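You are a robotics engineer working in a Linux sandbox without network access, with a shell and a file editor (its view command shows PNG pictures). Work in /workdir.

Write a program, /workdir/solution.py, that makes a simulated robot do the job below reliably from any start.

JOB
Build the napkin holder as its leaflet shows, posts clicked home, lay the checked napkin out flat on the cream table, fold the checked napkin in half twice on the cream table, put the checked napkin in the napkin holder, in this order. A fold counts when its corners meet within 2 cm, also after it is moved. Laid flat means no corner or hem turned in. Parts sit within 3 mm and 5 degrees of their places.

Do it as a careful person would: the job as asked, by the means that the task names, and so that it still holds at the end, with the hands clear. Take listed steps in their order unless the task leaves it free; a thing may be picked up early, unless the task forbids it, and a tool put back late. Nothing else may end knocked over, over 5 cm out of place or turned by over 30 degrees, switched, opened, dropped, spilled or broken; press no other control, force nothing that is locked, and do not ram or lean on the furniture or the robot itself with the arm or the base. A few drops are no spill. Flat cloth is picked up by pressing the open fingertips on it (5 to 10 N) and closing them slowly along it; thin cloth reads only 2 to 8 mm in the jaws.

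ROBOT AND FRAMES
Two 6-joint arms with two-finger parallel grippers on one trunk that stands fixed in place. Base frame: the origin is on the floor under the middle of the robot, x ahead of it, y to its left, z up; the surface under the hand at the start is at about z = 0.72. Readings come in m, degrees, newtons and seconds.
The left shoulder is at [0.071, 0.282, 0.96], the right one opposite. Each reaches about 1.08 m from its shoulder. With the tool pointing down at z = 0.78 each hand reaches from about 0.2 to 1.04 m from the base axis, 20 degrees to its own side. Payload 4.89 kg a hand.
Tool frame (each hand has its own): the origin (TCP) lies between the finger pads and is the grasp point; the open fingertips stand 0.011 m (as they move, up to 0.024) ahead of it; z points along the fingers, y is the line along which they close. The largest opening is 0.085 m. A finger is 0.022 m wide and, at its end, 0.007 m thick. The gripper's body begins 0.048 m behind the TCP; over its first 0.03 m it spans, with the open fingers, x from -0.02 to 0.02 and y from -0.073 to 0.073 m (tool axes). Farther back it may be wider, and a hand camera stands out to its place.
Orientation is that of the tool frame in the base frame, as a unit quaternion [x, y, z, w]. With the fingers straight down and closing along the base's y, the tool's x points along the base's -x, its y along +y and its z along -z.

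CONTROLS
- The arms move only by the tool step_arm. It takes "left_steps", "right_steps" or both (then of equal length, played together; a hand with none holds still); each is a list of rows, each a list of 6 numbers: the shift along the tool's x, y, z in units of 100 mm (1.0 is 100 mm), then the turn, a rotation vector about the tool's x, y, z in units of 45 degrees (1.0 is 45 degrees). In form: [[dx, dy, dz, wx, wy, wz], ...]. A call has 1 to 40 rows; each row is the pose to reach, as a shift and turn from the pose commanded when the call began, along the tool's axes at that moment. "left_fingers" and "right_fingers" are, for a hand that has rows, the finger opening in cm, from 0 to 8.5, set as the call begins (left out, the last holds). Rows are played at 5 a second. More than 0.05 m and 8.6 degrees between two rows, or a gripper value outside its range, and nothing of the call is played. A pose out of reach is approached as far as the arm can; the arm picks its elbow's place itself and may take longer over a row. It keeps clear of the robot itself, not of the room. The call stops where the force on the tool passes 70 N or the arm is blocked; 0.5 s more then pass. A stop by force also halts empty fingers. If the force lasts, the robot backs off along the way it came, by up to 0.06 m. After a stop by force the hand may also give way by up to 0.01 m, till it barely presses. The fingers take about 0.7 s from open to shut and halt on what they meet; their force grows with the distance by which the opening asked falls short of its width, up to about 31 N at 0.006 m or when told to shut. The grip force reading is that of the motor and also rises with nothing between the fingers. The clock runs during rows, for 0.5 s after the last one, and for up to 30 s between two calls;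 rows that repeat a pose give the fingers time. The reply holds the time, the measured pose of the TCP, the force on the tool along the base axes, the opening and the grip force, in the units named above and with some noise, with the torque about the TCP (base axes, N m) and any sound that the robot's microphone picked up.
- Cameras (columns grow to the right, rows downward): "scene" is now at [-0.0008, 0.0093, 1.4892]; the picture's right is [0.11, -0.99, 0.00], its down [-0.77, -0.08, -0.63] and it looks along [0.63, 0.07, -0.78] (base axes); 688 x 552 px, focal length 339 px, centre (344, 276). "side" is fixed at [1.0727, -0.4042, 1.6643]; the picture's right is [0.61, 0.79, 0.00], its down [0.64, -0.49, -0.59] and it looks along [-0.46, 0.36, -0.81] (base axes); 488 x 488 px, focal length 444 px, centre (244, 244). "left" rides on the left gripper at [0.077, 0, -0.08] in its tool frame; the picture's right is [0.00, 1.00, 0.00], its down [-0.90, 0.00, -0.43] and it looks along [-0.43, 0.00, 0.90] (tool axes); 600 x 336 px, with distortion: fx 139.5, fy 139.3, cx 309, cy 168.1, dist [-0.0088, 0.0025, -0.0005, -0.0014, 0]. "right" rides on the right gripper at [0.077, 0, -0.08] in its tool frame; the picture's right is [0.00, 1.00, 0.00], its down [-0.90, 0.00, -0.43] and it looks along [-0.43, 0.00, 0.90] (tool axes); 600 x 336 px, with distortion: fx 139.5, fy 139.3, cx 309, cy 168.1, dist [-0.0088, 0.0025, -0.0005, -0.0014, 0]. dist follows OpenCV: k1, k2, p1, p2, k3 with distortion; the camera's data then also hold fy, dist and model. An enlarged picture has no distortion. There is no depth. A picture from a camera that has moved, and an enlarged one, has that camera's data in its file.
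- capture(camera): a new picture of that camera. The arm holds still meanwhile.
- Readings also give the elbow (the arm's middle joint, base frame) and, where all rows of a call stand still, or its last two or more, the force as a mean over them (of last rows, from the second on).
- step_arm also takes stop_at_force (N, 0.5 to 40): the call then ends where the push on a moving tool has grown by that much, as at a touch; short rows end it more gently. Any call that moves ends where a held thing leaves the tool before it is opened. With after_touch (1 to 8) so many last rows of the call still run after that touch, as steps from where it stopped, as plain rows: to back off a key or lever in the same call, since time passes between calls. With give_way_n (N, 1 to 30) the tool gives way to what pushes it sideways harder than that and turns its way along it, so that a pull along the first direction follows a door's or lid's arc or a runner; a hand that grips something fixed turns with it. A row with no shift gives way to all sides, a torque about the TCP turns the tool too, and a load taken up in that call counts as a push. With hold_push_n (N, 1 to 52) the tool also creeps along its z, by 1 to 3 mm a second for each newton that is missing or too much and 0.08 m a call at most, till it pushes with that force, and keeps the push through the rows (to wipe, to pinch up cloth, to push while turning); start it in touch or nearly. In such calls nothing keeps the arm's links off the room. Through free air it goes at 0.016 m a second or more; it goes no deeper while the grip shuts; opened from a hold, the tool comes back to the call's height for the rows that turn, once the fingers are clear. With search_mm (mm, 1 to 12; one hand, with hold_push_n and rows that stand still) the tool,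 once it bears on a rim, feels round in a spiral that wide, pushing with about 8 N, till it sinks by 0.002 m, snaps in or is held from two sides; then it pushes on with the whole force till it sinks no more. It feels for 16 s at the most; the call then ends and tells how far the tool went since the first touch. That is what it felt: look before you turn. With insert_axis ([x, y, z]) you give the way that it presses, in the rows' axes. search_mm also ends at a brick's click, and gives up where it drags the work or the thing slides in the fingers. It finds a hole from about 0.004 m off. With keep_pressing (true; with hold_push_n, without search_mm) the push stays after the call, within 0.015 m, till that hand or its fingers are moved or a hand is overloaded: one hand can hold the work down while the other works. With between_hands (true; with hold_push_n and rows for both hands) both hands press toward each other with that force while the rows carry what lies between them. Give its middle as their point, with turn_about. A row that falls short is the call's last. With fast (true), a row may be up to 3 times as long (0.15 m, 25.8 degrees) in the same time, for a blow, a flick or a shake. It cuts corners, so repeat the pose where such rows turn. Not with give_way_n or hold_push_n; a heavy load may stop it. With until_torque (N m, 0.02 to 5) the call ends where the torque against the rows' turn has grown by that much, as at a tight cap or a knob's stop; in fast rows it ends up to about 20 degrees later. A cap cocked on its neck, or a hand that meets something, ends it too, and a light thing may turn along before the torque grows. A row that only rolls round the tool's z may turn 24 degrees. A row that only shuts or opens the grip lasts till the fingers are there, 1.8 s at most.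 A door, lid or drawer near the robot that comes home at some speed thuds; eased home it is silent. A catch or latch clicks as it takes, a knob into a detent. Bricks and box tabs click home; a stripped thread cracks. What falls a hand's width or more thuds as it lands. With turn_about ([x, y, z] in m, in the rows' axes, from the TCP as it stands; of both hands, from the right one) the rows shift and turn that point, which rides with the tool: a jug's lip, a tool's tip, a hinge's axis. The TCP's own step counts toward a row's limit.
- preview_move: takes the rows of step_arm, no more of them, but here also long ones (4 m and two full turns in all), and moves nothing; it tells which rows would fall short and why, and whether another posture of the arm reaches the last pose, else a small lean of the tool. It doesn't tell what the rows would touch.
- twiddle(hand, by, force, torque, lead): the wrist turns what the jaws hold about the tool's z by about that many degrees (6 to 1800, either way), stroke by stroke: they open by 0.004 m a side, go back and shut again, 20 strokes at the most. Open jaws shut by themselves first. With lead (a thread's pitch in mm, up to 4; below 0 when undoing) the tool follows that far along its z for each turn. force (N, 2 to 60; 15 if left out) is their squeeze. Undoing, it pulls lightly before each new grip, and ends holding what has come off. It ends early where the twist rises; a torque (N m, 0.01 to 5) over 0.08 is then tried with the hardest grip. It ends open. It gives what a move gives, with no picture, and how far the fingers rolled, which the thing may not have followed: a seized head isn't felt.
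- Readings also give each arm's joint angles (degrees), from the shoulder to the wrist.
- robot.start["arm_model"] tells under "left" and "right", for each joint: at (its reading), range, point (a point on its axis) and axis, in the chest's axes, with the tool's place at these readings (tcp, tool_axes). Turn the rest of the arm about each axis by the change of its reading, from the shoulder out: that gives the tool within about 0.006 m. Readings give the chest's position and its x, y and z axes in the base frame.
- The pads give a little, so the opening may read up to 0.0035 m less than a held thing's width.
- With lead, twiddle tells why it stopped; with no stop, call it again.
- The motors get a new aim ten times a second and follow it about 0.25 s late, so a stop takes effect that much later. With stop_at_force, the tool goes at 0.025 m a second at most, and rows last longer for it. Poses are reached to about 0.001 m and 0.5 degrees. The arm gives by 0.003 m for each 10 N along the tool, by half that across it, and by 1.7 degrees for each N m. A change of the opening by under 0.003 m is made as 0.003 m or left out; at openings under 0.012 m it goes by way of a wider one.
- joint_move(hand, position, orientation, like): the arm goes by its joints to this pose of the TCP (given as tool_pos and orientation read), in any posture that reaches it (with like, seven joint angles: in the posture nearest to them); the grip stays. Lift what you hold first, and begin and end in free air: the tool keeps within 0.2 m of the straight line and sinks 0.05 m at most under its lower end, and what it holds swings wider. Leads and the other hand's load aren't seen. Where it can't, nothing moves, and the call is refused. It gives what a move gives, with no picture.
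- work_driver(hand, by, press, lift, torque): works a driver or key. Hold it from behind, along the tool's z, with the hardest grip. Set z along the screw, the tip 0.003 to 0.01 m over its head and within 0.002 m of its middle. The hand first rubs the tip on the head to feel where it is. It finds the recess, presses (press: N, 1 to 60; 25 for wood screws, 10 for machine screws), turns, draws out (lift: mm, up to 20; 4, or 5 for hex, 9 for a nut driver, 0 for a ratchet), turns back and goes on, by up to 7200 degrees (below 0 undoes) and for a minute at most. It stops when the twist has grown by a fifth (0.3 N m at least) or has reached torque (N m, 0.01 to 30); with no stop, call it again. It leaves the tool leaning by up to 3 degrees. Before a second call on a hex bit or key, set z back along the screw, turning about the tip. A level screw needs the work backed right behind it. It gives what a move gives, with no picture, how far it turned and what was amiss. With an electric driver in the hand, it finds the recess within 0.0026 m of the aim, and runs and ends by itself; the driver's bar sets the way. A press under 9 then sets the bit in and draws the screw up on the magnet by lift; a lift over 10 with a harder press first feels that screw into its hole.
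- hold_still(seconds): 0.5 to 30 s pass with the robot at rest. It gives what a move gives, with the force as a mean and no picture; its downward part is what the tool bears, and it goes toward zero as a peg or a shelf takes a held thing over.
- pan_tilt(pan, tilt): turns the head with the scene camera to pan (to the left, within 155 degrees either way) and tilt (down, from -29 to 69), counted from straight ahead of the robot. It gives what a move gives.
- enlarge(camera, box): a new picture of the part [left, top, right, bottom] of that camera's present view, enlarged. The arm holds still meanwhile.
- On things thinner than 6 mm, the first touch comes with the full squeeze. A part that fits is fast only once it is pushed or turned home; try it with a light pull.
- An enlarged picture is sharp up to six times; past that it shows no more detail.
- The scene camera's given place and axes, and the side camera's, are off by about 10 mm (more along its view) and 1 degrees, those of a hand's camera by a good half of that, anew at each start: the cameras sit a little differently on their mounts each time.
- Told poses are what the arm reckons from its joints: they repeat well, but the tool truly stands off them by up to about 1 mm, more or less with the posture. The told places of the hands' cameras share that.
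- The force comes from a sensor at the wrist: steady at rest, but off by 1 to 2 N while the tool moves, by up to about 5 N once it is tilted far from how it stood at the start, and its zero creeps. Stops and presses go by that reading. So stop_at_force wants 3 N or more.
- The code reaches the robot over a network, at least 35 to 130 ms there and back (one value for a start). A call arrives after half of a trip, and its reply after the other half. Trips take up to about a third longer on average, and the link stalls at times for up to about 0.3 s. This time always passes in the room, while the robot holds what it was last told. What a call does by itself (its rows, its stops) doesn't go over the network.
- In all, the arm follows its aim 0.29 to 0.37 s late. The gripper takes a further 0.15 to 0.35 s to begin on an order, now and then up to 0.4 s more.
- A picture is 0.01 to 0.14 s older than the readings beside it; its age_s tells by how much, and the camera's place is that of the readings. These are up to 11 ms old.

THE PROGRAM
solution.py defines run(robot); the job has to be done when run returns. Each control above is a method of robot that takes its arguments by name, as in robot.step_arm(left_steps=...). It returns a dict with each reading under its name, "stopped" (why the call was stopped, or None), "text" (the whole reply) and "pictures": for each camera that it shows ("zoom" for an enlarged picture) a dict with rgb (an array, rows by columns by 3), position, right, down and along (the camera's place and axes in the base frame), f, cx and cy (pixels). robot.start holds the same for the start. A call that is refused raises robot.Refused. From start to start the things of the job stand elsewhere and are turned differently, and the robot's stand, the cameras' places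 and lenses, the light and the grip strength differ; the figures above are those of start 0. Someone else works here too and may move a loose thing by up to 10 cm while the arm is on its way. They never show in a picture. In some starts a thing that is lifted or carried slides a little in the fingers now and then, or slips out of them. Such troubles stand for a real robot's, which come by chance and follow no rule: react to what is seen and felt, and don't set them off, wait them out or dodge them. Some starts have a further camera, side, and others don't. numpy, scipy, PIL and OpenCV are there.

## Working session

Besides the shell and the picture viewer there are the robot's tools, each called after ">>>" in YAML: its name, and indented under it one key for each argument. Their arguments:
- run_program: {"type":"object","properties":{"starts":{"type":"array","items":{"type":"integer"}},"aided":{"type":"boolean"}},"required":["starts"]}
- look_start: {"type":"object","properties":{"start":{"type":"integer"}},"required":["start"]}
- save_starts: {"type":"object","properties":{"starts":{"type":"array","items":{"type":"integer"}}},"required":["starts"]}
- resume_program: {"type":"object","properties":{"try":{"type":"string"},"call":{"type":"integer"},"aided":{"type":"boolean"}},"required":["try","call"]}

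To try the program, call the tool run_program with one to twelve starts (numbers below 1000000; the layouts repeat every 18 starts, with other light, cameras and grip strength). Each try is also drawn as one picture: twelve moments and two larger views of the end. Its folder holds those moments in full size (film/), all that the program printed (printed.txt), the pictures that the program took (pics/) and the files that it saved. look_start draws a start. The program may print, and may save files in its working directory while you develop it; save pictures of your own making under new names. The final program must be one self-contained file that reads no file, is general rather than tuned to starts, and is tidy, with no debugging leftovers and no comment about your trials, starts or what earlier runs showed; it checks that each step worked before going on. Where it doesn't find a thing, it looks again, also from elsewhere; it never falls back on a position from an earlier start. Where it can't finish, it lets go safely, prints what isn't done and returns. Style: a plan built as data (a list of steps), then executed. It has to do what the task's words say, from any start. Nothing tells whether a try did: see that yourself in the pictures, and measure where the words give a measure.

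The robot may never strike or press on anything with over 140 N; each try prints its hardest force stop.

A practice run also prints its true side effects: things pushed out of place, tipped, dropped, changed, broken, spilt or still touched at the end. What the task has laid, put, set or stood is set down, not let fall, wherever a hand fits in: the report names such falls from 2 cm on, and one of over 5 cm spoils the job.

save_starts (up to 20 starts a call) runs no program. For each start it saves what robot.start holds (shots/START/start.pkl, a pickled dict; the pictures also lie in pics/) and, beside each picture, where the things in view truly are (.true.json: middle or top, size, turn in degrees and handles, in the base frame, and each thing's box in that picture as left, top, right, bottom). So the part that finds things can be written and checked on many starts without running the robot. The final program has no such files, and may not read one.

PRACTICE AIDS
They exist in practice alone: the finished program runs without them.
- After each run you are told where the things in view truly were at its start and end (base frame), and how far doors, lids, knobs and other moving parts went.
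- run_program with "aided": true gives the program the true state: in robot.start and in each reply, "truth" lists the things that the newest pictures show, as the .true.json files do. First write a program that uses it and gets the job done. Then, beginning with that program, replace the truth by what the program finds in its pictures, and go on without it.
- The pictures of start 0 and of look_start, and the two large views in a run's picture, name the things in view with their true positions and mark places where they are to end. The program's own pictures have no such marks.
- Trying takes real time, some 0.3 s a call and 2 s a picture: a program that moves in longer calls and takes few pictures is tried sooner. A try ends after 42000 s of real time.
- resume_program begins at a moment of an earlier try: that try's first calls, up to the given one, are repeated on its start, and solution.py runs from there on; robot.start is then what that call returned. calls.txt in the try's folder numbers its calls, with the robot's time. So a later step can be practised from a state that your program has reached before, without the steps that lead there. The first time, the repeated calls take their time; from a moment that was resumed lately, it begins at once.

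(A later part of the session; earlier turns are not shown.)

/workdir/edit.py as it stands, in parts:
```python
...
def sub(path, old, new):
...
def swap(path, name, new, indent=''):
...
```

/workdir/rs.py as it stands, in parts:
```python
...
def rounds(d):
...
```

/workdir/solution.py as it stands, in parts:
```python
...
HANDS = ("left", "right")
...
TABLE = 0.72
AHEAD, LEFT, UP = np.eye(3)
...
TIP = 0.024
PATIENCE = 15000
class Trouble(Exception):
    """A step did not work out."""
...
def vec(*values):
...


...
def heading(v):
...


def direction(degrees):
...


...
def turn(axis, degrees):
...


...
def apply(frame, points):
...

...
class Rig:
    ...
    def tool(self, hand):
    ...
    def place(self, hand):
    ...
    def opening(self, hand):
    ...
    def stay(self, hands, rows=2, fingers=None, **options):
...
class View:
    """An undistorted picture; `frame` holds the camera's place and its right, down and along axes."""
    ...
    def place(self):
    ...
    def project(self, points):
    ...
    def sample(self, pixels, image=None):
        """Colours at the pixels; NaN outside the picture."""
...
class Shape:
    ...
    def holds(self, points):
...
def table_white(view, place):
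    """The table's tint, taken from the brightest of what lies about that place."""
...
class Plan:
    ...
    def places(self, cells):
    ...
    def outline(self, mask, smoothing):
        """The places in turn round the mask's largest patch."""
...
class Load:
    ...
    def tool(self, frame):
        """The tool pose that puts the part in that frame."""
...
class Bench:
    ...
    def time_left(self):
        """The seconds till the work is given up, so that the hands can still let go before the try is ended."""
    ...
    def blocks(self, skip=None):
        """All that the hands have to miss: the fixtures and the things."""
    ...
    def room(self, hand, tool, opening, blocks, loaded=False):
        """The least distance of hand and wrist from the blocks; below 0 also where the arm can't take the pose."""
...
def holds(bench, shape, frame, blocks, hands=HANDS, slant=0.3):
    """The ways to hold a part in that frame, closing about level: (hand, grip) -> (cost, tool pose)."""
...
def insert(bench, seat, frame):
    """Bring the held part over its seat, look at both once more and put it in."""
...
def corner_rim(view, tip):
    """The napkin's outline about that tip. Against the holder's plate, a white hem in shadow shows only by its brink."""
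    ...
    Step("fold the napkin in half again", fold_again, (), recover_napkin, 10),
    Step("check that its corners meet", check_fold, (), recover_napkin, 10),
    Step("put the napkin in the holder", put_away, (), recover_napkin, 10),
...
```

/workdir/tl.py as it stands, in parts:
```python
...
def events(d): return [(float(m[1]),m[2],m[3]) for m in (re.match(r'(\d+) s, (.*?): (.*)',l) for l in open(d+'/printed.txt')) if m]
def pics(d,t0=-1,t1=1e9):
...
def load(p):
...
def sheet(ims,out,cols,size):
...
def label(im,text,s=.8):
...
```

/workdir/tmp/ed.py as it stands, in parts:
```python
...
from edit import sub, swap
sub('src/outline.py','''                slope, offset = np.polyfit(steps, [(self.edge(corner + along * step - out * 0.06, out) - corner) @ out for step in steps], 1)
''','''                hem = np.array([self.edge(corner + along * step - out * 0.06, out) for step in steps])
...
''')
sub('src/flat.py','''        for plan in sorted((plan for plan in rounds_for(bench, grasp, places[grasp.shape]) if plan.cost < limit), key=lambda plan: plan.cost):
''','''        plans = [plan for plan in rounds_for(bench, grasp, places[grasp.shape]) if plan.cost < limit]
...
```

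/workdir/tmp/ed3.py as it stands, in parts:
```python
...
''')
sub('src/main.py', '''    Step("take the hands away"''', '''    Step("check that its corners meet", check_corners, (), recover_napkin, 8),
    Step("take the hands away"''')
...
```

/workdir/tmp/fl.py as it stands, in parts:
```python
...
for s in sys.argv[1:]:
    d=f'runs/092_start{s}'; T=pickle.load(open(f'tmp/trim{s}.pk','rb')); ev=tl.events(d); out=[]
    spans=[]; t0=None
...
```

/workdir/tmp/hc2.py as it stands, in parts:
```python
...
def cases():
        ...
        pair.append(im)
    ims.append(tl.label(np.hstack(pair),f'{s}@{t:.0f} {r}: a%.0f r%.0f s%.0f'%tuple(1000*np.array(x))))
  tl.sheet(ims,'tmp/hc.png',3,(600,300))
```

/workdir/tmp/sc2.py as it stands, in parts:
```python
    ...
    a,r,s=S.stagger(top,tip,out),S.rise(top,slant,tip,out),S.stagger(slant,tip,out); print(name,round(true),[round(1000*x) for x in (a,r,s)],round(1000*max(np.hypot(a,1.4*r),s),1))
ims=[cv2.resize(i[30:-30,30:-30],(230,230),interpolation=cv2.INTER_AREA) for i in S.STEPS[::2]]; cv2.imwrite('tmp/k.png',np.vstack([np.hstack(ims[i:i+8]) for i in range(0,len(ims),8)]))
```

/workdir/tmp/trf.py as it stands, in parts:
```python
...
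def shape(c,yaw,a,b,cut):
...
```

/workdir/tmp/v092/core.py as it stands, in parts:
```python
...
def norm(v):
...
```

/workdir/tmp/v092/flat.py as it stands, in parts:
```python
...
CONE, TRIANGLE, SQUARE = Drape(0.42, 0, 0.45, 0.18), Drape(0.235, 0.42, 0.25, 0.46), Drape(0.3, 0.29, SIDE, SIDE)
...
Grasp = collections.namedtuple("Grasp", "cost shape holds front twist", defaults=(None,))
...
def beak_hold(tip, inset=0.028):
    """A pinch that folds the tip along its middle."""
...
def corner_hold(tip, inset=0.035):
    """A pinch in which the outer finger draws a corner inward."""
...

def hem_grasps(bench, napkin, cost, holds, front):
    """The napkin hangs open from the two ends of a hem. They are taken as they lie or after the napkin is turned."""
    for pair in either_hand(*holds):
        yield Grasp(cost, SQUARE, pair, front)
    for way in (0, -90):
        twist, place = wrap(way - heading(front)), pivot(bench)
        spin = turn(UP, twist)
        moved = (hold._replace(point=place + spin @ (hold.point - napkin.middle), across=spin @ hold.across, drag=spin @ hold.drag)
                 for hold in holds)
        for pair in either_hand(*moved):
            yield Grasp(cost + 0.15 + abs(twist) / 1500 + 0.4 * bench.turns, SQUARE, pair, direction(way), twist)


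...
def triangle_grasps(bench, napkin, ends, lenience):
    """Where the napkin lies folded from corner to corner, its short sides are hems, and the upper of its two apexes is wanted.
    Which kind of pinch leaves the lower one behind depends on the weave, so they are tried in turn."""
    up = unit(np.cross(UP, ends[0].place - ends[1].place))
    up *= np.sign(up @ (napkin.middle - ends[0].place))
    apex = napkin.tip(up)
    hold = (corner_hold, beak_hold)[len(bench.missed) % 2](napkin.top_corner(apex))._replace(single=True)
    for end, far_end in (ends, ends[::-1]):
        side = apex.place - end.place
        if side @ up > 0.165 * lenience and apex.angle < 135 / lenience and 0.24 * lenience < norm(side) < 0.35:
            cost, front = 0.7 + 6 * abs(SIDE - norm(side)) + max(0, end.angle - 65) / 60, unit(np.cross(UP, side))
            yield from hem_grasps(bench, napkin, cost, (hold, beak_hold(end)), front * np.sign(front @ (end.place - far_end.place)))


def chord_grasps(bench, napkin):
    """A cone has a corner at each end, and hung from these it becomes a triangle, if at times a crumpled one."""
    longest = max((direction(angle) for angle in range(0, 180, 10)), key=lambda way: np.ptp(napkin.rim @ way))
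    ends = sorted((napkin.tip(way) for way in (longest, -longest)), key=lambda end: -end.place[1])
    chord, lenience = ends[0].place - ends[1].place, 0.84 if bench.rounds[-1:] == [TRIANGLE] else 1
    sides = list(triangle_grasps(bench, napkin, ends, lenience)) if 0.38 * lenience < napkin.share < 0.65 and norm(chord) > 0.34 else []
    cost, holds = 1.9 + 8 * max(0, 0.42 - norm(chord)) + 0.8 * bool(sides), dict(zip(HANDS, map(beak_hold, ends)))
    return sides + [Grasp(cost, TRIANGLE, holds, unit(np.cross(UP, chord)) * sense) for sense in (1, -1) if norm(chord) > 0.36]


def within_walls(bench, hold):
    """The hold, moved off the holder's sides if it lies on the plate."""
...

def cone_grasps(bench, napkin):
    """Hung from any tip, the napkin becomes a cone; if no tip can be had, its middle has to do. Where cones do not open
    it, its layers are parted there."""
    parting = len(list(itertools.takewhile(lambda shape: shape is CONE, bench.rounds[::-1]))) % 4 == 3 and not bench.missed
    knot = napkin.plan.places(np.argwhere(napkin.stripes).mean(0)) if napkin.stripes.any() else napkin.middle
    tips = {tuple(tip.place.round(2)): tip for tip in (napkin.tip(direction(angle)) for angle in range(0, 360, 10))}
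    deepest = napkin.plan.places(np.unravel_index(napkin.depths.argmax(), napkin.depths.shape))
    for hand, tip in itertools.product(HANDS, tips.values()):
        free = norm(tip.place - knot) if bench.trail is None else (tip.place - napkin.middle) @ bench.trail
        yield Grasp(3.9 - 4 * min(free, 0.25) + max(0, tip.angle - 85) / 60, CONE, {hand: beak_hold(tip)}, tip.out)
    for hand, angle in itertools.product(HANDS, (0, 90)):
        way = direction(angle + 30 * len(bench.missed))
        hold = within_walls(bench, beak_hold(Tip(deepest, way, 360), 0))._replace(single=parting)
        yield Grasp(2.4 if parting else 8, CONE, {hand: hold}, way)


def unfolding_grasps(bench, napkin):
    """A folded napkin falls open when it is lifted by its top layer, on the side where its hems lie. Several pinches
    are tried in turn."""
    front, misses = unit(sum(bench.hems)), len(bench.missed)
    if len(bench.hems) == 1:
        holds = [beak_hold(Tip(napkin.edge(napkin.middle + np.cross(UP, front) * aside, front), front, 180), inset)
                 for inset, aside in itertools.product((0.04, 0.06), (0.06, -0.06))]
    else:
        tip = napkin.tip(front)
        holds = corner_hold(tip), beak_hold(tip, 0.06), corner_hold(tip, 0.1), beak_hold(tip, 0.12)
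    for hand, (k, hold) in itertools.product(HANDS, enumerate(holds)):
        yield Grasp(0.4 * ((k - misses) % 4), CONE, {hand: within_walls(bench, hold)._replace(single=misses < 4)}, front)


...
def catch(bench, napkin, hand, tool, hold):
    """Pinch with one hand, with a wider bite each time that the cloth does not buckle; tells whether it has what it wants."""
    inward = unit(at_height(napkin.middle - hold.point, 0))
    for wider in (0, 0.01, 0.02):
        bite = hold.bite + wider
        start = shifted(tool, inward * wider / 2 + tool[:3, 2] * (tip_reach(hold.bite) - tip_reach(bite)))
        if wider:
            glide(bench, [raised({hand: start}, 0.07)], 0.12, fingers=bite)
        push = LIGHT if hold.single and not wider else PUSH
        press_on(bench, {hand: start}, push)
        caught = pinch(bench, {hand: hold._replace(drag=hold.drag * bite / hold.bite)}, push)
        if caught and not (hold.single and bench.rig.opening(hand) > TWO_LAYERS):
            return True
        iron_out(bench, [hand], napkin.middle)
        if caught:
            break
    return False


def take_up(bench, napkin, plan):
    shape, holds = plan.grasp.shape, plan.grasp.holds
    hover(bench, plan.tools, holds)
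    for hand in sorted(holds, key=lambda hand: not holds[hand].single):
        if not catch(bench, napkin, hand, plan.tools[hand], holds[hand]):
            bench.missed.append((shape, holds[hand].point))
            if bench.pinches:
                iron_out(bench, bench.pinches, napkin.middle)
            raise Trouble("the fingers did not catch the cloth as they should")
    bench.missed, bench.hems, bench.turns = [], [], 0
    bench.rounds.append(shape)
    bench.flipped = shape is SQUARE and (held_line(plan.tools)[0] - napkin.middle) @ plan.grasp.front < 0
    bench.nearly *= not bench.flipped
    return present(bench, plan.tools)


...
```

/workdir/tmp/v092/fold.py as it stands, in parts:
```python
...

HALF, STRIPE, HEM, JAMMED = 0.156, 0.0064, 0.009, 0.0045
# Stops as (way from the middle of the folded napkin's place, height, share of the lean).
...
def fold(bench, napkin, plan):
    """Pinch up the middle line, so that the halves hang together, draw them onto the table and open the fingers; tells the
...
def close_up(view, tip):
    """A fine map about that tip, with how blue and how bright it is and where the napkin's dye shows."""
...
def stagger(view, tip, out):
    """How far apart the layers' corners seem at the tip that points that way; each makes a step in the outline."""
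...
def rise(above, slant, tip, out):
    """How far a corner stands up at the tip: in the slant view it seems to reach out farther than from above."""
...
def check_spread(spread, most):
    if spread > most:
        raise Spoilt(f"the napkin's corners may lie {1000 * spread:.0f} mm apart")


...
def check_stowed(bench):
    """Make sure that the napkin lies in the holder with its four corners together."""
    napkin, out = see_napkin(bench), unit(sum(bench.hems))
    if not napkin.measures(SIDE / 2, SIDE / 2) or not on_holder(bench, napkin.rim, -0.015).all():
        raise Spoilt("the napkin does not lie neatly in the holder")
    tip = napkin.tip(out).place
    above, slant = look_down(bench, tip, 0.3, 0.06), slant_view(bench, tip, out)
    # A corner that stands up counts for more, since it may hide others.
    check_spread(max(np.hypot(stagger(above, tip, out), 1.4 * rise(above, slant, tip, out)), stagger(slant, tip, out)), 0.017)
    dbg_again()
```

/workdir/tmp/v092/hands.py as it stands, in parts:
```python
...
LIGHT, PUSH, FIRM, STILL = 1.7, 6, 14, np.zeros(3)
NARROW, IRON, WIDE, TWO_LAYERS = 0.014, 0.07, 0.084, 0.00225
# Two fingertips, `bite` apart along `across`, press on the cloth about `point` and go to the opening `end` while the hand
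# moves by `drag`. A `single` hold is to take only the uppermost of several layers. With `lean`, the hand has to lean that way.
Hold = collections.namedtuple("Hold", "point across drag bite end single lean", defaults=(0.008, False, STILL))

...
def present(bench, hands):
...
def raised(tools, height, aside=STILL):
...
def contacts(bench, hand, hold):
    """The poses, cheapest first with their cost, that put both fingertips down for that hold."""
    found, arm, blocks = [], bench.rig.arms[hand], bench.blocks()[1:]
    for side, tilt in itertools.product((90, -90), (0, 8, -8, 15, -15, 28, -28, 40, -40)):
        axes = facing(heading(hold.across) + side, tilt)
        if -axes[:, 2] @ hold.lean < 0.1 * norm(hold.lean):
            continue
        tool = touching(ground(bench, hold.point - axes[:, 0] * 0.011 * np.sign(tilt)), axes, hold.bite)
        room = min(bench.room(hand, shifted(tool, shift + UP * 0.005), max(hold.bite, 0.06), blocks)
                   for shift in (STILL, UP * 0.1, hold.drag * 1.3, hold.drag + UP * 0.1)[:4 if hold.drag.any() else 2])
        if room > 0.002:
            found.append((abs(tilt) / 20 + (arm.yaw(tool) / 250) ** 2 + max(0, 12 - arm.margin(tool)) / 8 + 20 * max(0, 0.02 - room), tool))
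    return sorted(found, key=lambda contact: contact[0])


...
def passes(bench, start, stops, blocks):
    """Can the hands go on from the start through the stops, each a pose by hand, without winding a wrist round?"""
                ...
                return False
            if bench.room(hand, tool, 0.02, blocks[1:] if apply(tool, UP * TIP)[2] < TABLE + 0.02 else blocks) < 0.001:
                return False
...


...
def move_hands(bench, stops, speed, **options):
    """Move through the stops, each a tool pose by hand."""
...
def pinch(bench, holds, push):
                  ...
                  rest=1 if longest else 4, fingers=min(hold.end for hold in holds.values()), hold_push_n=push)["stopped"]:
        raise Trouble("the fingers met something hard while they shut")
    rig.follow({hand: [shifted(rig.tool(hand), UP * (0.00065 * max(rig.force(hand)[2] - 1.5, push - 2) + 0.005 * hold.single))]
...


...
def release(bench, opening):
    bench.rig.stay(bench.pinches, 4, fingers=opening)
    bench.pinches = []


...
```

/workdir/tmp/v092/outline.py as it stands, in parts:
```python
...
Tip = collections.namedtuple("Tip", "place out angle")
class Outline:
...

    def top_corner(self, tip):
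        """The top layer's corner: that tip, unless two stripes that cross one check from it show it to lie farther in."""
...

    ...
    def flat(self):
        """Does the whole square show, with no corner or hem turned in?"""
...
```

```bash
cd /workdir; cat > tmp/ld.py <<'E'
import glob,pickle,numpy as np
from numpy.linalg import norm
for f in sorted(glob.glob('runs/091*/t*.pk')):
    m=pickle.load(open(f,'rb')); c=np.array(m['corners']); tag=f.split('_')[-1][:-3]; T=m['tools']
    sp=1000*max(norm(a-b) for a in c for b in c)
    if tag not in('hang0','loose2','stow0','end0') or sp>150: continue
    l,r=T['left'][:3,3],T['right'][:3,3]
    if tag!='end0':
        h=(l-r); h[2]=0; h/=norm(h); mid=(l+r)/2; h*=np.sign(h@(c.mean(0)-mid)); u=c.mean(0)-mid; u-=h*(h@u)
        if tag=='loose2': u[2]=0
        u/=norm(u); d=c-c.mean(0)
    if tag=='hang0': print(); print(f[14:23],'L' if h[1]>0 else 'R',end=' ')
    print(f"{tag[0]} {sp:.0f}",end=' ')
    if tag!='end0': print('u',*(d@u*1000).round().astype(int),' h',*(d@h*1000).round().astype(int),end=' | ')
E
python3 tmp/ld.py; echo; python3 tmp/sc3.py | cut -c1-26 | paste - - - -; diff tmp/v091/fold.py src/fold.py | grep -v "^> *$" | head -70; diff tmp/v091/hands.py src/hands.py; grep -h "corners meet" runs/092*/printed.txt | grep -v Not | sed 's/.*meet: //; s/the napkin.s corners may lie //; s/ mm apart//' | tr '\n' ' '
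```

```text
156/t0722 R h 32 u -4 -1 0 4  h 2 0 -1 -1 | l 15 u -10 3 2 4  h 4 0 -1 -2 | s 27 u -5 -2 3 4  h 4 0 -2 -1 | e 14 
156/t1304 R h 59 u -13 -9 22 0  h 20 7 -21 -6 | l 47 u -9 -6 18 -4  h 19 9 -18 -11 | s 48 u -7 -11 21 -4  h 15 5 -17 -3 | 
157/t1003 R h 38 u 5 3 -6 -1  h 3 1 -2 -3 | l 19 u 4 5 1 -9  h 3 4 2 -10 | s 34 u 5 4 -7 -2  h 4 1 1 -7 | e 18 
158/t0422 L h 15 u 6 1 -2 -4  h -3 -1 2 2 | l 13 u 6 1 -6 -2  h -1 -4 4 1 | s 11 u 5 3 -4 -5  h -1 -2 3 0 | e 11 
159/t1084 R h 26 u 2 -3 -1 2  h 5 2 2 -9 | l 16 u 3 1 -8 4  h 6 1 1 -9 | s 21 u 7 -5 -6 4  h 1 3 6 -9 | e 20 
160/t0554 R h 30 u 5 6 -12 2  h 0 -9 9 -1 | l 21 u 5 7 -10 -2  h -1 -8 6 2 | 
161/t0654 L h 21 u -3 3 1 -1  h -7 2 10 -6 | l 15 u 1 2 -5 1  h -2 1 7 -6 | s 24 u 0 2 -1 -1  h -4 0 10 -6 | e 19 
161/t1099 R h 32 u -1 -3 3 2  h 5 1 3 -8 | l 18 u 3 -9 2 4  h 2 4 3 -8 | s 19 u -1 -3 3 2  h 6 -1 2 -7 | e 15 
162/t0482 R h 31 u -1 2 2 -3  h 5 -3 1 -3 | l 10 u -5 2 3 0  h 3 -3 2 -2 | s 24 u -3 3 3 -3  h 5 -4 1 -3 | e 12 
162/t1113 R h 41 u 5 -13 3 5  h 3 11 -4 -10 | l 34 u 6 -24 8 10  h 8 -1 1 -8 | s 31 u 6 -10 -1 5  h 5 2 3 -11 | e 25 
163/t1076 R h 26 u 2 -5 2 1  h -4 -8 13 -2 | l 14 u 1 2 -3 1  h 2 -6 6 -1 | s 18 u 1 -2 3 -2  h 1 -6 5 1 | e 17 
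164/t0533 R h 42 u 0 -13 9 3  h 1 10 -3 -7 | l 31 u 6 -19 6 8  h 2 10 -8 -4 | s 26 u -4 -9 8 4  h 5 7 -4 -7 | e 21 
164/t0835 L h 48 u 5 7 -5 -6  h 1 -5 3 1 | l 24 u 5 5 -10 1  h 2 -6 6 -3 | s 29 u -2 10 -4 -4  h 6 -9 4 -1 | e 22 
164/t1203 R h 30 u 2 -2 -1 1  h 0 4 0 -4 | l 14 u 2 1 -6 3  h 2 3 3 -8 | s 17 u 1 -3 -1 4  h 2 4 2 -7 | e 14 
165/t0584 R h 23 u 2 2 -1 -3  h -1 0 0 0 | l 6 u 0 2 1 -4  h 0 0 -2 1 | s 18 u 2 2 -2 -1  h -1 0 2 -1 | e 5 
165/t0903 R h 53 u -1 -7 9 -1  h -5 3 1 0 | l 27 u 6 -13 3 3  h -7 6 0 0 | s 34 u -1 -4 7 -2  h -3 0 2 0 | e 19 
166/t0709 L h 33 u -2 -4 5 1  h 1 4 2 -7 | l 18 u 1 -8 6 2  h 3 6 -3 -7 | s 22 u -5 -4 6 3  h 7 2 1 -10 | e 20 
166/t1309 L h 46 u 19 -6 -10 -3  h -10 -1 16 -4 | l 46 u 18 0 -13 -5  h -13 -3 20 -4 | s 140 u 31 20 -29 -23  h -45 -45 58 32 | 
167/t0504 L h 34 u 1 1 -1 -2  h -3 2 -3 4 | l 10 u 2 1 -5 2  h -4 0 2 2 | s 22 u -1 5 -1 -3  h -1 -3 0 4 | e 12 
167/t0828 L h 27 u -1 2 3 -4  h -3 0 0 4 | l 14 u 1 3 3 -8  h -3 -1 -1 4 | s 24 u -1 2 3 -4  h -1 -2 1 2 | e 16 
156/t0728 true 15 est 13 [	156/t1309 true 47 est 41 [	157/t1009 true 19 est 0 [ 	158/t0428 true 13 est 9 [4
159/t1090 true 16 est 0 [ 	160/t0560 true 21 est 15 [	161/t0660 true 15 est 7 [4	161/t1104 true 18 est 0 [ 
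162/t0488 true 10 est 0 [ 	162/t1118 true 34 est 15 [	163/t1082 true 14 est 0 [ 	164/t0539 true 31 est 24 [
164/t0840 true 24 est 17 [	164/t1208 true 14 est 10 [	165/t0590 true 6 est 1 [4.	165/t0908 true 27 est 0 [4
166/t0715 true 18 est 12 [	166/t1314 true 46 est 37 [	167/t0510 true 10 est 0 [4	167/t0833 true 14 est 6 [ 
328,337c328,333
< def corner_cloth(view, tip):
<     """The napkin's points about that tip, as the view shows them against the holder's plate."""
<     plan = Plan(tip, 0.06, 0.0005, PLATE_TOP + 0.002)
<     red, _, blue = (np.nan_to_num(plan.draw(view, colour)) for colour in untinted(view))
<     dyed = ndimage.binary_opening(blue - red > 0.42, iterations=2)
<     if not dyed.any():
<         raise Trouble("the napkin's corner does not show")
<     hems = (blue - red > 0.05) & (blue > np.median(blue[dyed]) - 0.36)
<     labels, _ = ndimage.label(ndimage.binary_opening(dyed | hems, iterations=2))
<     return plan.places(np.argwhere(labels == np.bincount(labels[dyed]).argmax()))
---
> def close_up(view, tip):
>     """A fine map about that tip, with how blue and how bright it is and where the napkin's dye shows."""
>     plan = Plan(tip, 0.06, 0.0003, tip[2])
>     pixels = view.project(plan.grid()).clip(0, vec(*view.rgb.shape[1::-1]) - 2)
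>     red, green, blue = (ndimage.gaussian_filter(view.sample(pixels, colour), 1) for colour in untinted(view))
>     return plan, blue - red, green, ndimage.binary_opening(blue - red > 0.45, iterations=8)
340,343c336,367
< def stagger(cloth, out):
<     """How far apart the layers' corners lie at the tip that points that way."""
<     first, second = (cloth[np.argmax(cloth @ direction(heading(out) + angle))] for angle in (30, -30))
<     return norm(first - second)
---
> def corner_rim(view, tip):
>     """The napkin's outline about that tip. Against the holder's plate, a white hem in shadow shows only by its brink."""
>     plan, tint, light, dyed = close_up(view, tip)
>     if not dyed.any():
>         raise Trouble("the napkin's corner does not show")
>     beside = abs(ndimage.distance_transform_edt(~dyed) * plan.cell - 0.02) < 0.012
>     if tip[2] < PLATE_TOP:
>         cloth = tint > np.median(tint[beside]) + 0.14
>     else:
>         plate, brink = beside & (tint > 0), light - ndimage.gaussian_filter(light, 4)
>         pale = (light > np.percentile(light[plate], 70) + 0.35) | (brink > 0.012 + 3 * np.median(abs(brink[plate])))
>         cloth = (pale | (tint > np.median(tint[plate]) + 0.13)) & ~ndimage.binary_dilation(tint < -0.15, iterations=4)
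>     cloth = ndimage.binary_closing(ndimage.binary_opening(cloth, np.ones((2, 2))), np.ones((5, 5)))
>     labels, _ = ndimage.label(ndimage.binary_opening(ndimage.binary_fill_holes(cloth), iterations=3))
>     return plan.outline(labels == np.bincount(labels[dyed]).argmax(), 1.5)
> def stagger(view, tip, out):
>     """How far apart the layers' corners seem at the tip that points that way; each makes a step in the outline."""
>     rim = corner_rim(view, tip)
>     before, after = rim - np.roll(rim, 9, 0), np.roll(rim, -9, 0) - rim
>     bend = np.degrees(np.arctan2(np.cross(before, after)[:, 2], (before * after).sum(1)))
>     outward = (before - after) @ out > 0.55 * np.linalg.norm(before - after, axis=1)
>     corners = rim[outward & (bend > 34) & (bend == ndimage.maximum_filter1d(bend, 13)) & (np.linalg.norm(rim - tip, axis=1) < 0.05)]
>     dbg_steps(view, tip, rim, corners)
>     return max((norm(np.cross(a - b, unit(tip - view.place))) for a in corners for b in corners), default=0.0)
> def rise(above, slant, tip, out):
>     """How far a corner stands up at the tip: in the slant view it seems to reach out farther than from above."""
>     farther = (corner_rim(slant, tip) @ out).max() - (corner_rim(above, tip) @ out).max()
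>     return farther * (slant.place - tip)[2] / ((tip - slant.place) @ out)
360,363c384,396
< def rise(view, cloth, tip, out):
<     """How far a corner stands up at the tip: in the slant view it seems to reach out farther than the cloth seen from above."""
<     dbg_corner(view)
<     return ((corner_cloth(view, tip) @ out).max() - (cloth @ out).max()) * (view.place - tip)[2] / ((tip - view.place) @ out)
---
> def check_spread(spread, most):
>     if spread > most:
>         raise Spoilt(f"the napkin's corners may lie {1000 * spread:.0f} mm apart")
> def check_fold(bench):
>     """Make sure that the corners meet on the table, as far as the head's camera sees them between the arms."""
>     tip = held_line(present(bench, HANDS))[0] + HALF * (bench.hems[0] / 2 + bench.hems[1]) + UP * 0.004
>     view, out = head_view(bench.rig, tip), unit(sum(bench.hems))
>     plan, _, _, dyed = close_up(view, tip)
>     if dyed.any():
>         cloth = plan.places(np.argwhere(dyed))
>         check_spread(stagger(view, cloth[np.argmax(cloth @ out)], out), 0.014)
366c399
done done done done done done 15 done 22 41 19 33 26 done 17 done done done done done done 29 done 39 22 16 30 21 37 40 15 20 19 done done 23 done done 36 
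```

```bash
cd /workdir; cat > tmp/hc3.py <<'E'
import sys; sys.path[:0]=['.','tmp']
import hc2, sc, tl, pickle
from solution import *
C=[(f'{s}@{t:.0f}',a,b,tip,out,0) for s,t,r,a,b,tip,out,_ in hc2.cases()]+[(n,a,b,tip,out,true) for n,a,b,tip,out,true,_ in sc.cases()]
def pk(v): return {k:x for k,x in vars(v).items() if k in('rgb','white','frame','f','centre')}
pickle.dump([(n,pk(a),pk(b),tip,out,t) for n,a,b,tip,out,t in C],open('tmp/hcases.pk','wb'))
ims=[]
for n,a,b,tip,out,true in C:
    if n in('173@1301','173@3722','179@1407','168@2507','177@2531','168@3898'):
        v=a; rim=corner_rim(v,tip); before, after = rim - np.roll(rim, 9, 0), np.roll(rim, -9, 0) - rim
        bend = np.degrees(np.arctan2(np.cross(before, after)[:, 2], (before * after).sum(1)))
        outward = (before - after) @ out > 0.55 * np.linalg.norm(before - after, axis=1)
        k=outward & (bend > 34) & (bend == ndimage.maximum_filter1d(bend, 13)) & (np.linalg.norm(rim - tip, axis=1) < 0.05)
        side=np.cross(UP,out); g=np.linspace(-.045,.045,600); P=tip+(-g[:400,None,None]-.035)*out-g[None,:,None]*side
        im=np.nan_to_num(v.sample(v.project(P))).clip(0,255).astype(np.uint8)[:,:,::-1].copy(); px=lambda q:(int((.045-(q-tip)@side)/.00015),int((.01-(q-tip)@out)/.00015))
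        for q in rim: cv2.circle(im,px(q),0,(0,255,0))
        for q,x in zip(rim[k],bend[k]): cv2.circle(im,px(q),7,(0,0,255)); cv2.putText(im,'%d'%x,px(q+out*.002),0,.5,(0,255,255))
        ims.append(tl.label(im,n))
tl.sheet(ims,'tmp/k.png',3,(600,400))
E
time python3 tmp/hc3.py
```

```text
real	0m3.470s
user	0m2.630s
sys	0m0.553s
```

View /workdir/tmp/k.png

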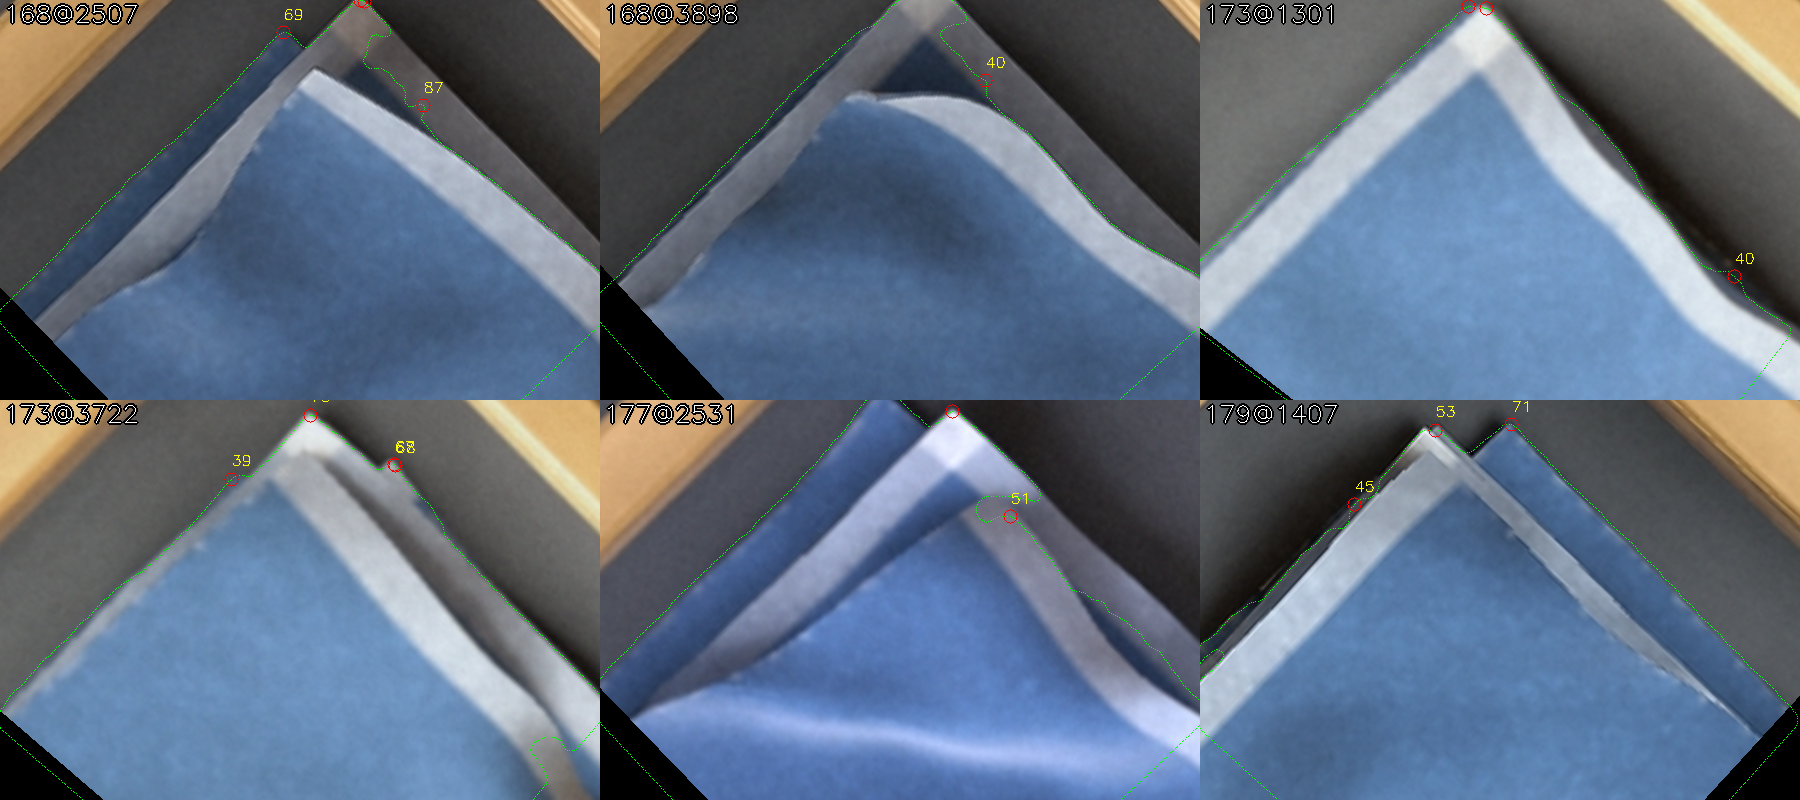

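```bash
cd /workdir; cat > tmp/e93.py <<'E'
import sys; sys.path.insert(0,'.')
from edit import *
F,H,L,M='src/fold.py','src/hands.py','src/flat.py','src/main.py'
sub(F,'''def stagger(view, tip, out):
    """How far apart the layers' corners seem at the tip that points that way; each makes a step in the outline."""''','''def stagger(view, tip, out, sharp=34):
    """How far apart the layers' corners seem at the tip that points that way; each bends the outline by over `sharp` degrees."""''')
sub(F,"(bend > 34)","(bend > sharp)")
sub(F,"cloth = tint > np.median(tint[beside]) + 0.14","""table = beside & (light > np.percentile(light[beside], 90) - 0.3)
        cloth = tint > np.where(light > np.median(light[dyed]) - 0.3, np.median(tint[table]) + 0.14, 0.45)""")
sub(F,'''def check_spread(spread, most):
    if spread > most:''','''def check_spread(bench, spread, margin):
    """The margin for what a camera may miss shrinks along with the time for new attempts."""
    if spread > MEETING - margin * max(0, bench.time_left()) / PATIENCE:''')
sub(F,"check_spread(stagger(view, cloth[np.argmax(cloth @ out)], out), 0.014)","check_spread(bench, stagger(view, cloth[np.argmax(cloth @ out)], out), 0.006)")
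sub(F,"    check_spread(max(np.hypot(stagger(above, tip, out), 1.4 * rise(above, slant, tip, out)), stagger(slant, tip, out)), 0.017)",
"""    spread = np.hypot(stagger(above, tip, out, 48), 1.4 * max(0, rise(above, slant, tip, out)))
    check_spread(bench, max(spread, stagger(slant, tip, out)), 0.003)""")
sub(F,"HALF, STRIPE, HEM, JAMMED = 0.156, 0.0064, 0.009, 0.0045","HALF, STRIPE, HEM, JAMMED, MEETING = 0.156, 0.0064, 0.009, 0.0045, 0.02")
# safety
sub(H,"# Two fingertips, `bite`","# The fingers touch the table only this far ahead of the trunk or farther.\nNEAREST = 0.325\n# Two fingertips, `bite`")
sub(H,"        if -axes[:, 2] @ hold.lean < 0.1 * norm(hold.lean):","        if hold.point[0] < NEAREST or -axes[:, 2] @ hold.lean < 0.1 * norm(hold.lean):")
sub(H,"""            if bench.room(hand, tool, 0.02, blocks[1:] if apply(tool, UP * TIP)[2] < TABLE + 0.02 else blocks) < 0.001:""",
"""            low = apply(tool, UP * TIP)[2] < TABLE + 0.02
            if (low and tool[0, 3] < NEAREST) or bench.room(hand, tool, 0.02, blocks[1:] if low else blocks) < 0.001:""")
sub(H,"""        raise Trouble("the fingers met something hard while they shut")""","""        move_hands(bench, [raised(present(bench, holds), 0.012)], 0.06)
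        raise Trouble("the fingers met something hard while they shut")""")
sub(H,"""    bench.rig.stay(bench.pinches, 4, fingers=opening)
    bench.pinches = []""","""    if bench.rig.stay(bench.pinches, 4, fingers=opening)["stopped"]:
        move_hands(bench, [raised(present(bench, bench.pinches), 0.005)], 0.05, rest=4, fingers=opening)
    bench.pinches = []""")
sub(L,"""        if not catch(bench, napkin, hand, plan.tools[hand], holds[hand]):
            bench.missed.append((shape, holds[hand].point))
""","""        bench.missed.append((shape, holds[hand].point))
        if not catch(bench, napkin, hand, plan.tools[hand], holds[hand]):
""")
sub(L,"""as they should")
""","""as they should")
        bench.missed.pop()
""")
# light holds
sub(H,"""# moves by `drag`. A `single` hold is to take only the uppermost of several layers. With `lean`, the hand has to lean that way.
Hold = collections.namedtuple("Hold", "point across drag bite end single lean", defaults=(0.008, False, STILL))""",
"""# moves by `drag`. A `single` hold aims at the uppermost of several layers, and a catch over `thickest` is let go again.
# With `lean`, the hand has to lean that way.
Hold = collections.namedtuple("Hold", "point across drag bite end single thickest lean", defaults=(0.008, False, WIDE, STILL))""")
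sub(L,"def hem_grasps(","""def top_layer(hold):
    return hold._replace(single=True, thickest=TWO_LAYERS)


def hem_grasps(""")
sub(L,"hold = (corner_hold, beak_hold)[len(bench.missed) % 2](napkin.top_corner(apex))._replace(single=True)","hold = top_layer((corner_hold, beak_hold)[len(bench.missed) % 2](napkin.top_corner(apex)))")
sub(L,"{hand: within_walls(bench, hold)._replace(single=misses < 4)}","{hand: within_walls(bench, top_layer(hold) if misses < 4 else hold)}")
sub(L,"if caught and not (hold.single and bench.rig.opening(hand) > TWO_LAYERS):","if caught and bench.rig.opening(hand) <= hold.thickest:")
sub(L,"""    longest = max((direction(angle) for angle in range(0, 180, 10)), key=lambda way: np.ptp(napkin.rim @ way))
    ends = sorted((napkin.tip(way) for way in (longest, -longest)), key=lambda end: -end.place[1])
""","""    ends = napkin.ends()
""")
sub('src/outline.py',"    def top_corner(",'''    def ends(self):
        """The two tips that lie farthest apart, the left one first."""
        longest = max((direction(angle) for angle in range(0, 180, 10)), key=lambda way: np.ptp(self.rim @ way))
        return sorted((self.tip(way) for way in (longest, -longest)), key=lambda end: -end.place[1])

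    def top_corner(''')
swap(L,'cone_grasps','''def cone_grasps(bench, napkin):
    """Hung from any tip, the napkin becomes a cone whose lowest tip is a corner; if no tip can be had, its middle has to do.
    Pinches through all its layers keep a fold in it, so further cones are pinched lightly, laid on another side, and now and
    then taken from the flank."""
    cones = list(itertools.takewhile(lambda shape: shape is not SQUARE, bench.rounds[::-1])).count(CONE)
    stubborn, ends = cones >= 2, napkin.ends()
    flank = (stubborn and cones % 3 == 0) or bench.rounds[-1:] == [TRIANGLE]
    knot = napkin.plan.places(np.argwhere(napkin.stripes).mean(0)) if napkin.stripes.any() else napkin.middle
    tips = {tuple(tip.place.round(2)): tip for tip in (napkin.tip(direction(angle)) for angle in range(0, 360, 10))}
    for hand, tip in itertools.product(HANDS, tips.values()):
        free = norm(tip.place - knot) if bench.trail is None else (tip.place - napkin.middle) @ bench.trail
        cost = 3.9 - 4 * min(free, 0.25) + max(0, tip.angle - 85) / 60
        cost += 2.5 * (flank and min(norm(tip.place - end.place) for end in ends) < 0.07)
        hold = corner_hold(tip) if stubborn and cones % 5 in (0, 2) and tip.angle > 70 else beak_hold(tip)
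        yield Grasp(cost, CONE, {hand: hold._replace(single=stubborn)}, turn(UP, 90 * cones * stubborn) @ tip.out)
    deepest = napkin.plan.places(np.unravel_index(napkin.depths.argmax(), napkin.depths.shape))
    for hand, angle in itertools.product(HANDS, (0, 90)):
        way = direction(angle + 30 * len(bench.missed))
        yield Grasp(9, CONE, {hand: within_walls(bench, beak_hold(Tip(deepest, way, 360), 0))}, way)
''')
E
python3 tmp/e93.py; ./strip.py; cat > tmp/hc4.py <<'E'
import sys; sys.path[:0]=['.','tmp']
import pickle
from solution import *
def mk(d):
    v=View.__new__(View); vars(v).update(d); v.logs=np.log(cv2.GaussianBlur(v.rgb.astype(np.float32),(0,0),.7)+12); return v
for n,a,b,tip,out,t in pickle.load(open('tmp/hcases.pk','rb')):
    a,b=mk(a),mk(b); x=1000*np.array([stagger(a,tip,out),stagger(a,tip,out,48),rise(a,b,tip,out),stagger(b,tip,out),stagger(b,tip,out,48)])
    print(n,'true %.1f'%t,x.round(),'-> %.0f'%max(np.hypot(x[1],1.4*max(0,x[2])),x[3]))
E
python3 tmp/hc4.py; python3 tmp/sc3.py | cut -c1-26 | paste - - - -
```

```text
undefined set()
unused top []
unused attrs set()
2878 lines; long []
168@1734 true 0.0 [11.  0. 18.  1.  1.] -> 26
168@2507 true 0.0 [24. 24. 11.  0.  0.] -> 28
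168@3898 true 0.0 [18.  1.  5. 29.  0.] -> 29
168@4481 true 0.0 [15. 15.  3.  0.  0.] -> 16
169@956 true 0.0 [ 5.  0. 17.  1.  1.] -> 24
169@4806 true 0.0 [ 8.  0. 13.  0.  0.] -> 18
170@2311 true 0.0 [ 1.  1.  8. 21. 21.] -> 21
172@6964 true 0.0 [12. 12. 14. 20. 20.] -> 23
173@1301 true 0.0 [57.  0. -6.  0.  0.] -> 0
173@2418 true 0.0 [6. 6. 4. 1. 1.] -> 8
173@3722 true 0.0 [25. 15. -4.  1.  1.] -> 15
173@4598 true 0.0 [ 1.  1.  1. 13. 13.] -> 13
174@1240 true 0.0 [  0.   0. -11.   0.   0.] -> 0
177@2531 true 0.0 [27. 27. 11. 14.  0.] -> 31
177@3196 true 0.0 [1. 1. 9. 1. 1.] -> 12
178@2267 true 0.0 [8. 8. 7. 0. 0.] -> 12
179@1407 true 0.0 [26. 11.  2. 12. 12.] -> 12
156/t0745 true 13.9 [12. 12.  6.  0.  0.] -> 15
157/t1026 true 18.5 [ 0.  0. 15.  0.  0.] -> 21
158/t0445 true 11.0 [11. 11.  1. 11. 11.] -> 11
159/t1107 true 20.0 [15. 15.  7.  0.  0.] -> 18
161/t0677 true 19.4 [10. 10. -1. 20.  9.] -> 20
161/t1121 true 15.1 [1. 1. 2. 0. 0.] -> 3
162/t0505 true 12.2 [9. 9. 3. 0. 0.] -> 10
162/t1135 true 24.8 [26. 15.  7. 26. 26.] -> 26
163/t1099 true 16.7 [ 0.  0. 15. 13. 13.] -> 21
164/t0556 true 21.3 [22. 22. 12.  0.  0.] -> 27
164/t0857 true 22.0 [14. 14. 13.  0.  0.] -> 23
164/t1225 true 14.0 [14.  8.  6.  0.  0.] -> 12
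165/t0607 true 5.2 [0. 0. 2. 0. 0.] -> 3
165/t0925 true 19.4 [17. 13. 17.  1.  1.] -> 27
166/t0732 true 20.4 [ 7.  7.  7. 15. 15.] -> 15
167/t0527 true 12.0 [12. 12.  5.  5.  5.] -> 14
167/t0850 true 16.2 [11. 11.  9. 17. 17.] -> 17
144/106 true 12.0 [14.  0.  5.  0.  0.] -> 7
144/108 true 13.0 [14.  0.  5.  0.  0.] -> 7
146/120 true 15.0 [0. 0. 9. 0. 0.] -> 13
146/122 true 16.0 [6. 6. 8. 6. 6.] -> 13
148/102 true 27.0 [10. 10. 12. 33.  0.] -> 33
148/104 true 25.0 [ 9.  9. 10.  0.  0.] -> 17
149/93 true 21.0 [15. 15.  1. 28. 27.] -> 28
149/114 true 22.0 [15. 15.  8. 16. 16.] -> 18
150/87 true 46.0 [47. 47.  8. 47. 47.] -> 48
151/99 true 9.0 [0. 0. 4. 0. 0.] -> 6
152/81 true 19.0 [16. 16.  2. 17. 17.] -> 17
153/87 true 12.0 [11. 11.  4.  1.  1.] -> 13
153/106 true 17.0 [8. 8. 9. 0. 0.] -> 15
153/108 true 19.0 [8. 8. 7. 9. 0.] -> 13
155/90 true 11.0 [0. 0. 4. 8. 0.] -> 8
156/t0728 true 15 est 9 [4	156/t1309 true 47 est 41 [	157/t1009 true 19 est 4 [ 	158/t0428 true 13 est 0 [4
159/t1090 true 16 est 0 [ 	160/t0560 true 21 est 15 [	161/t0660 true 15 est 34 [	161/t1104 true 18 est 22 [
162/t0488 true 10 est 0 [ 	162/t1118 true 34 est 15 [	163/t1082 true 14 est 0 [ 	164/t0539 true 31 est 19 [
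164/t0840 true 24 est 22 [	164/t1208 true 14 est 0 [ 	165/t0590 true 6 est 1 [4.	165/t0908 true 27 est 10 [
166/t0715 true 18 est 12 [	166/t1314 true 46 est 37 [	167/t0510 true 10 est 0 [4	167/t0833 true 14 est 6 [ 
```

```bash
cd /workdir; python3 - <<'E'
from edit import *
F='src/fold.py'
sub(F,"""table = beside & (light > np.percentile(light[beside], 90) - 0.3)
        cloth = tint > np.where(light > np.median(light[dyed]) - 0.3, np.median(tint[table]) + 0.14, 0.45)""","""cloth = tint > np.median(tint[beside & (light > np.percentile(light[beside], 90) - 0.45)]) + 0.14""")
E
./strip.py; python3 tmp/sc3.py | cut -c1-26 | paste - - - -; cat > tmp/tc.py <<'E'
import sys; sys.path.insert(0,'.')
import tl
from solution import *
ims=[]
for s in range(168,180):
    d=f'runs/092_start{s}'; ev=tl.events(d)
    for i,(t,n,r) in enumerate(ev):
        if n=='check that its corners meet' and 'mm' in r:
            v=View(tl.load(tl.pics(d,t-1.2,t+.6)[0][2])); ray=v.frame[:3,:3]@np.r_[(vec(*v.rgb.shape[1::-1])/2-v.centre)/v.f,1]; tip=v.place+ray*(TABLE+.004-v.place[2])/ray[2]
            v.white=table_white(v,tip); plan,_,_,dyed=close_up(v,tip); cl=plan.places(np.argwhere(dyed)); out=direction(45+90*round((heading(tip-cl.mean(0))-45)/90)); tip=cl[np.argmax(cl@out)]
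            rim=corner_rim(v,tip); before, after = rim - np.roll(rim, 9, 0), np.roll(rim, -9, 0) - rim
            bend = np.degrees(np.arctan2(np.cross(before, after)[:, 2], (before * after).sum(1)))
            outward = (before - after) @ out > 0.55 * np.linalg.norm(before - after, axis=1)
            k=outward & (bend > 34) & (bend == ndimage.maximum_filter1d(bend, 13)) & (np.linalg.norm(rim - tip, axis=1) < 0.05)
            g=np.linspace(-.06,.06,360); c=tip-out*.03; P=c-g[:,None,None]*AHEAD-g[None,:,None]*LEFT
            im=np.nan_to_num(v.sample(v.project(P))).clip(0,255).astype(np.uint8)[:,:,::-1].copy(); px=lambda q:(int((.06-(q-c)[1])*3000),int((.06-(q-c)[0])*3000))
            for q in rim[::3]: cv2.circle(im,px(q),0,(0,255,0))
            for q,x in zip(rim[k],bend[k]): cv2.circle(im,px(q),6,(0,0,255)); cv2.putText(im,'%d'%x,px(q+out*.008),0,.5,(0,0,200))
            ims.append(tl.label(im,f"{s}@{t:.0f} {re.sub(r'[^0-9]','',r)}>{1000*stagger(v,tip,out):.0f}"))
tl.sheet(ims,'tmp/k.png',5,(360,360))
E
python3 tmp/tc.py
```

```text
undefined set()
unused top []
unused attrs set()
2877 lines; long []
156/t0728 true 15 est 13 [	156/t1309 true 47 est 41 [	157/t1009 true 19 est 0 [ 	158/t0428 true 13 est 10 [
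159/t1090 true 16 est 0 [ 	160/t0560 true 21 est 15 [	161/t0660 true 15 est 7 [4	161/t1104 true 18 est 0 [ 
162/t0488 true 10 est 0 [ 	162/t1118 true 34 est 15 [	163/t1082 true 14 est 0 [ 	164/t0539 true 31 est 24 [
164/t0840 true 24 est 17 [	164/t1208 true 14 est 10 [	165/t0590 true 6 est 1 [4.	165/t0908 true 27 est 0 [4
166/t0715 true 18 est 12 [	166/t1314 true 46 est 37 [	167/t0510 true 10 est 0 [4	167/t0833 true 14 est 6 [ 
```

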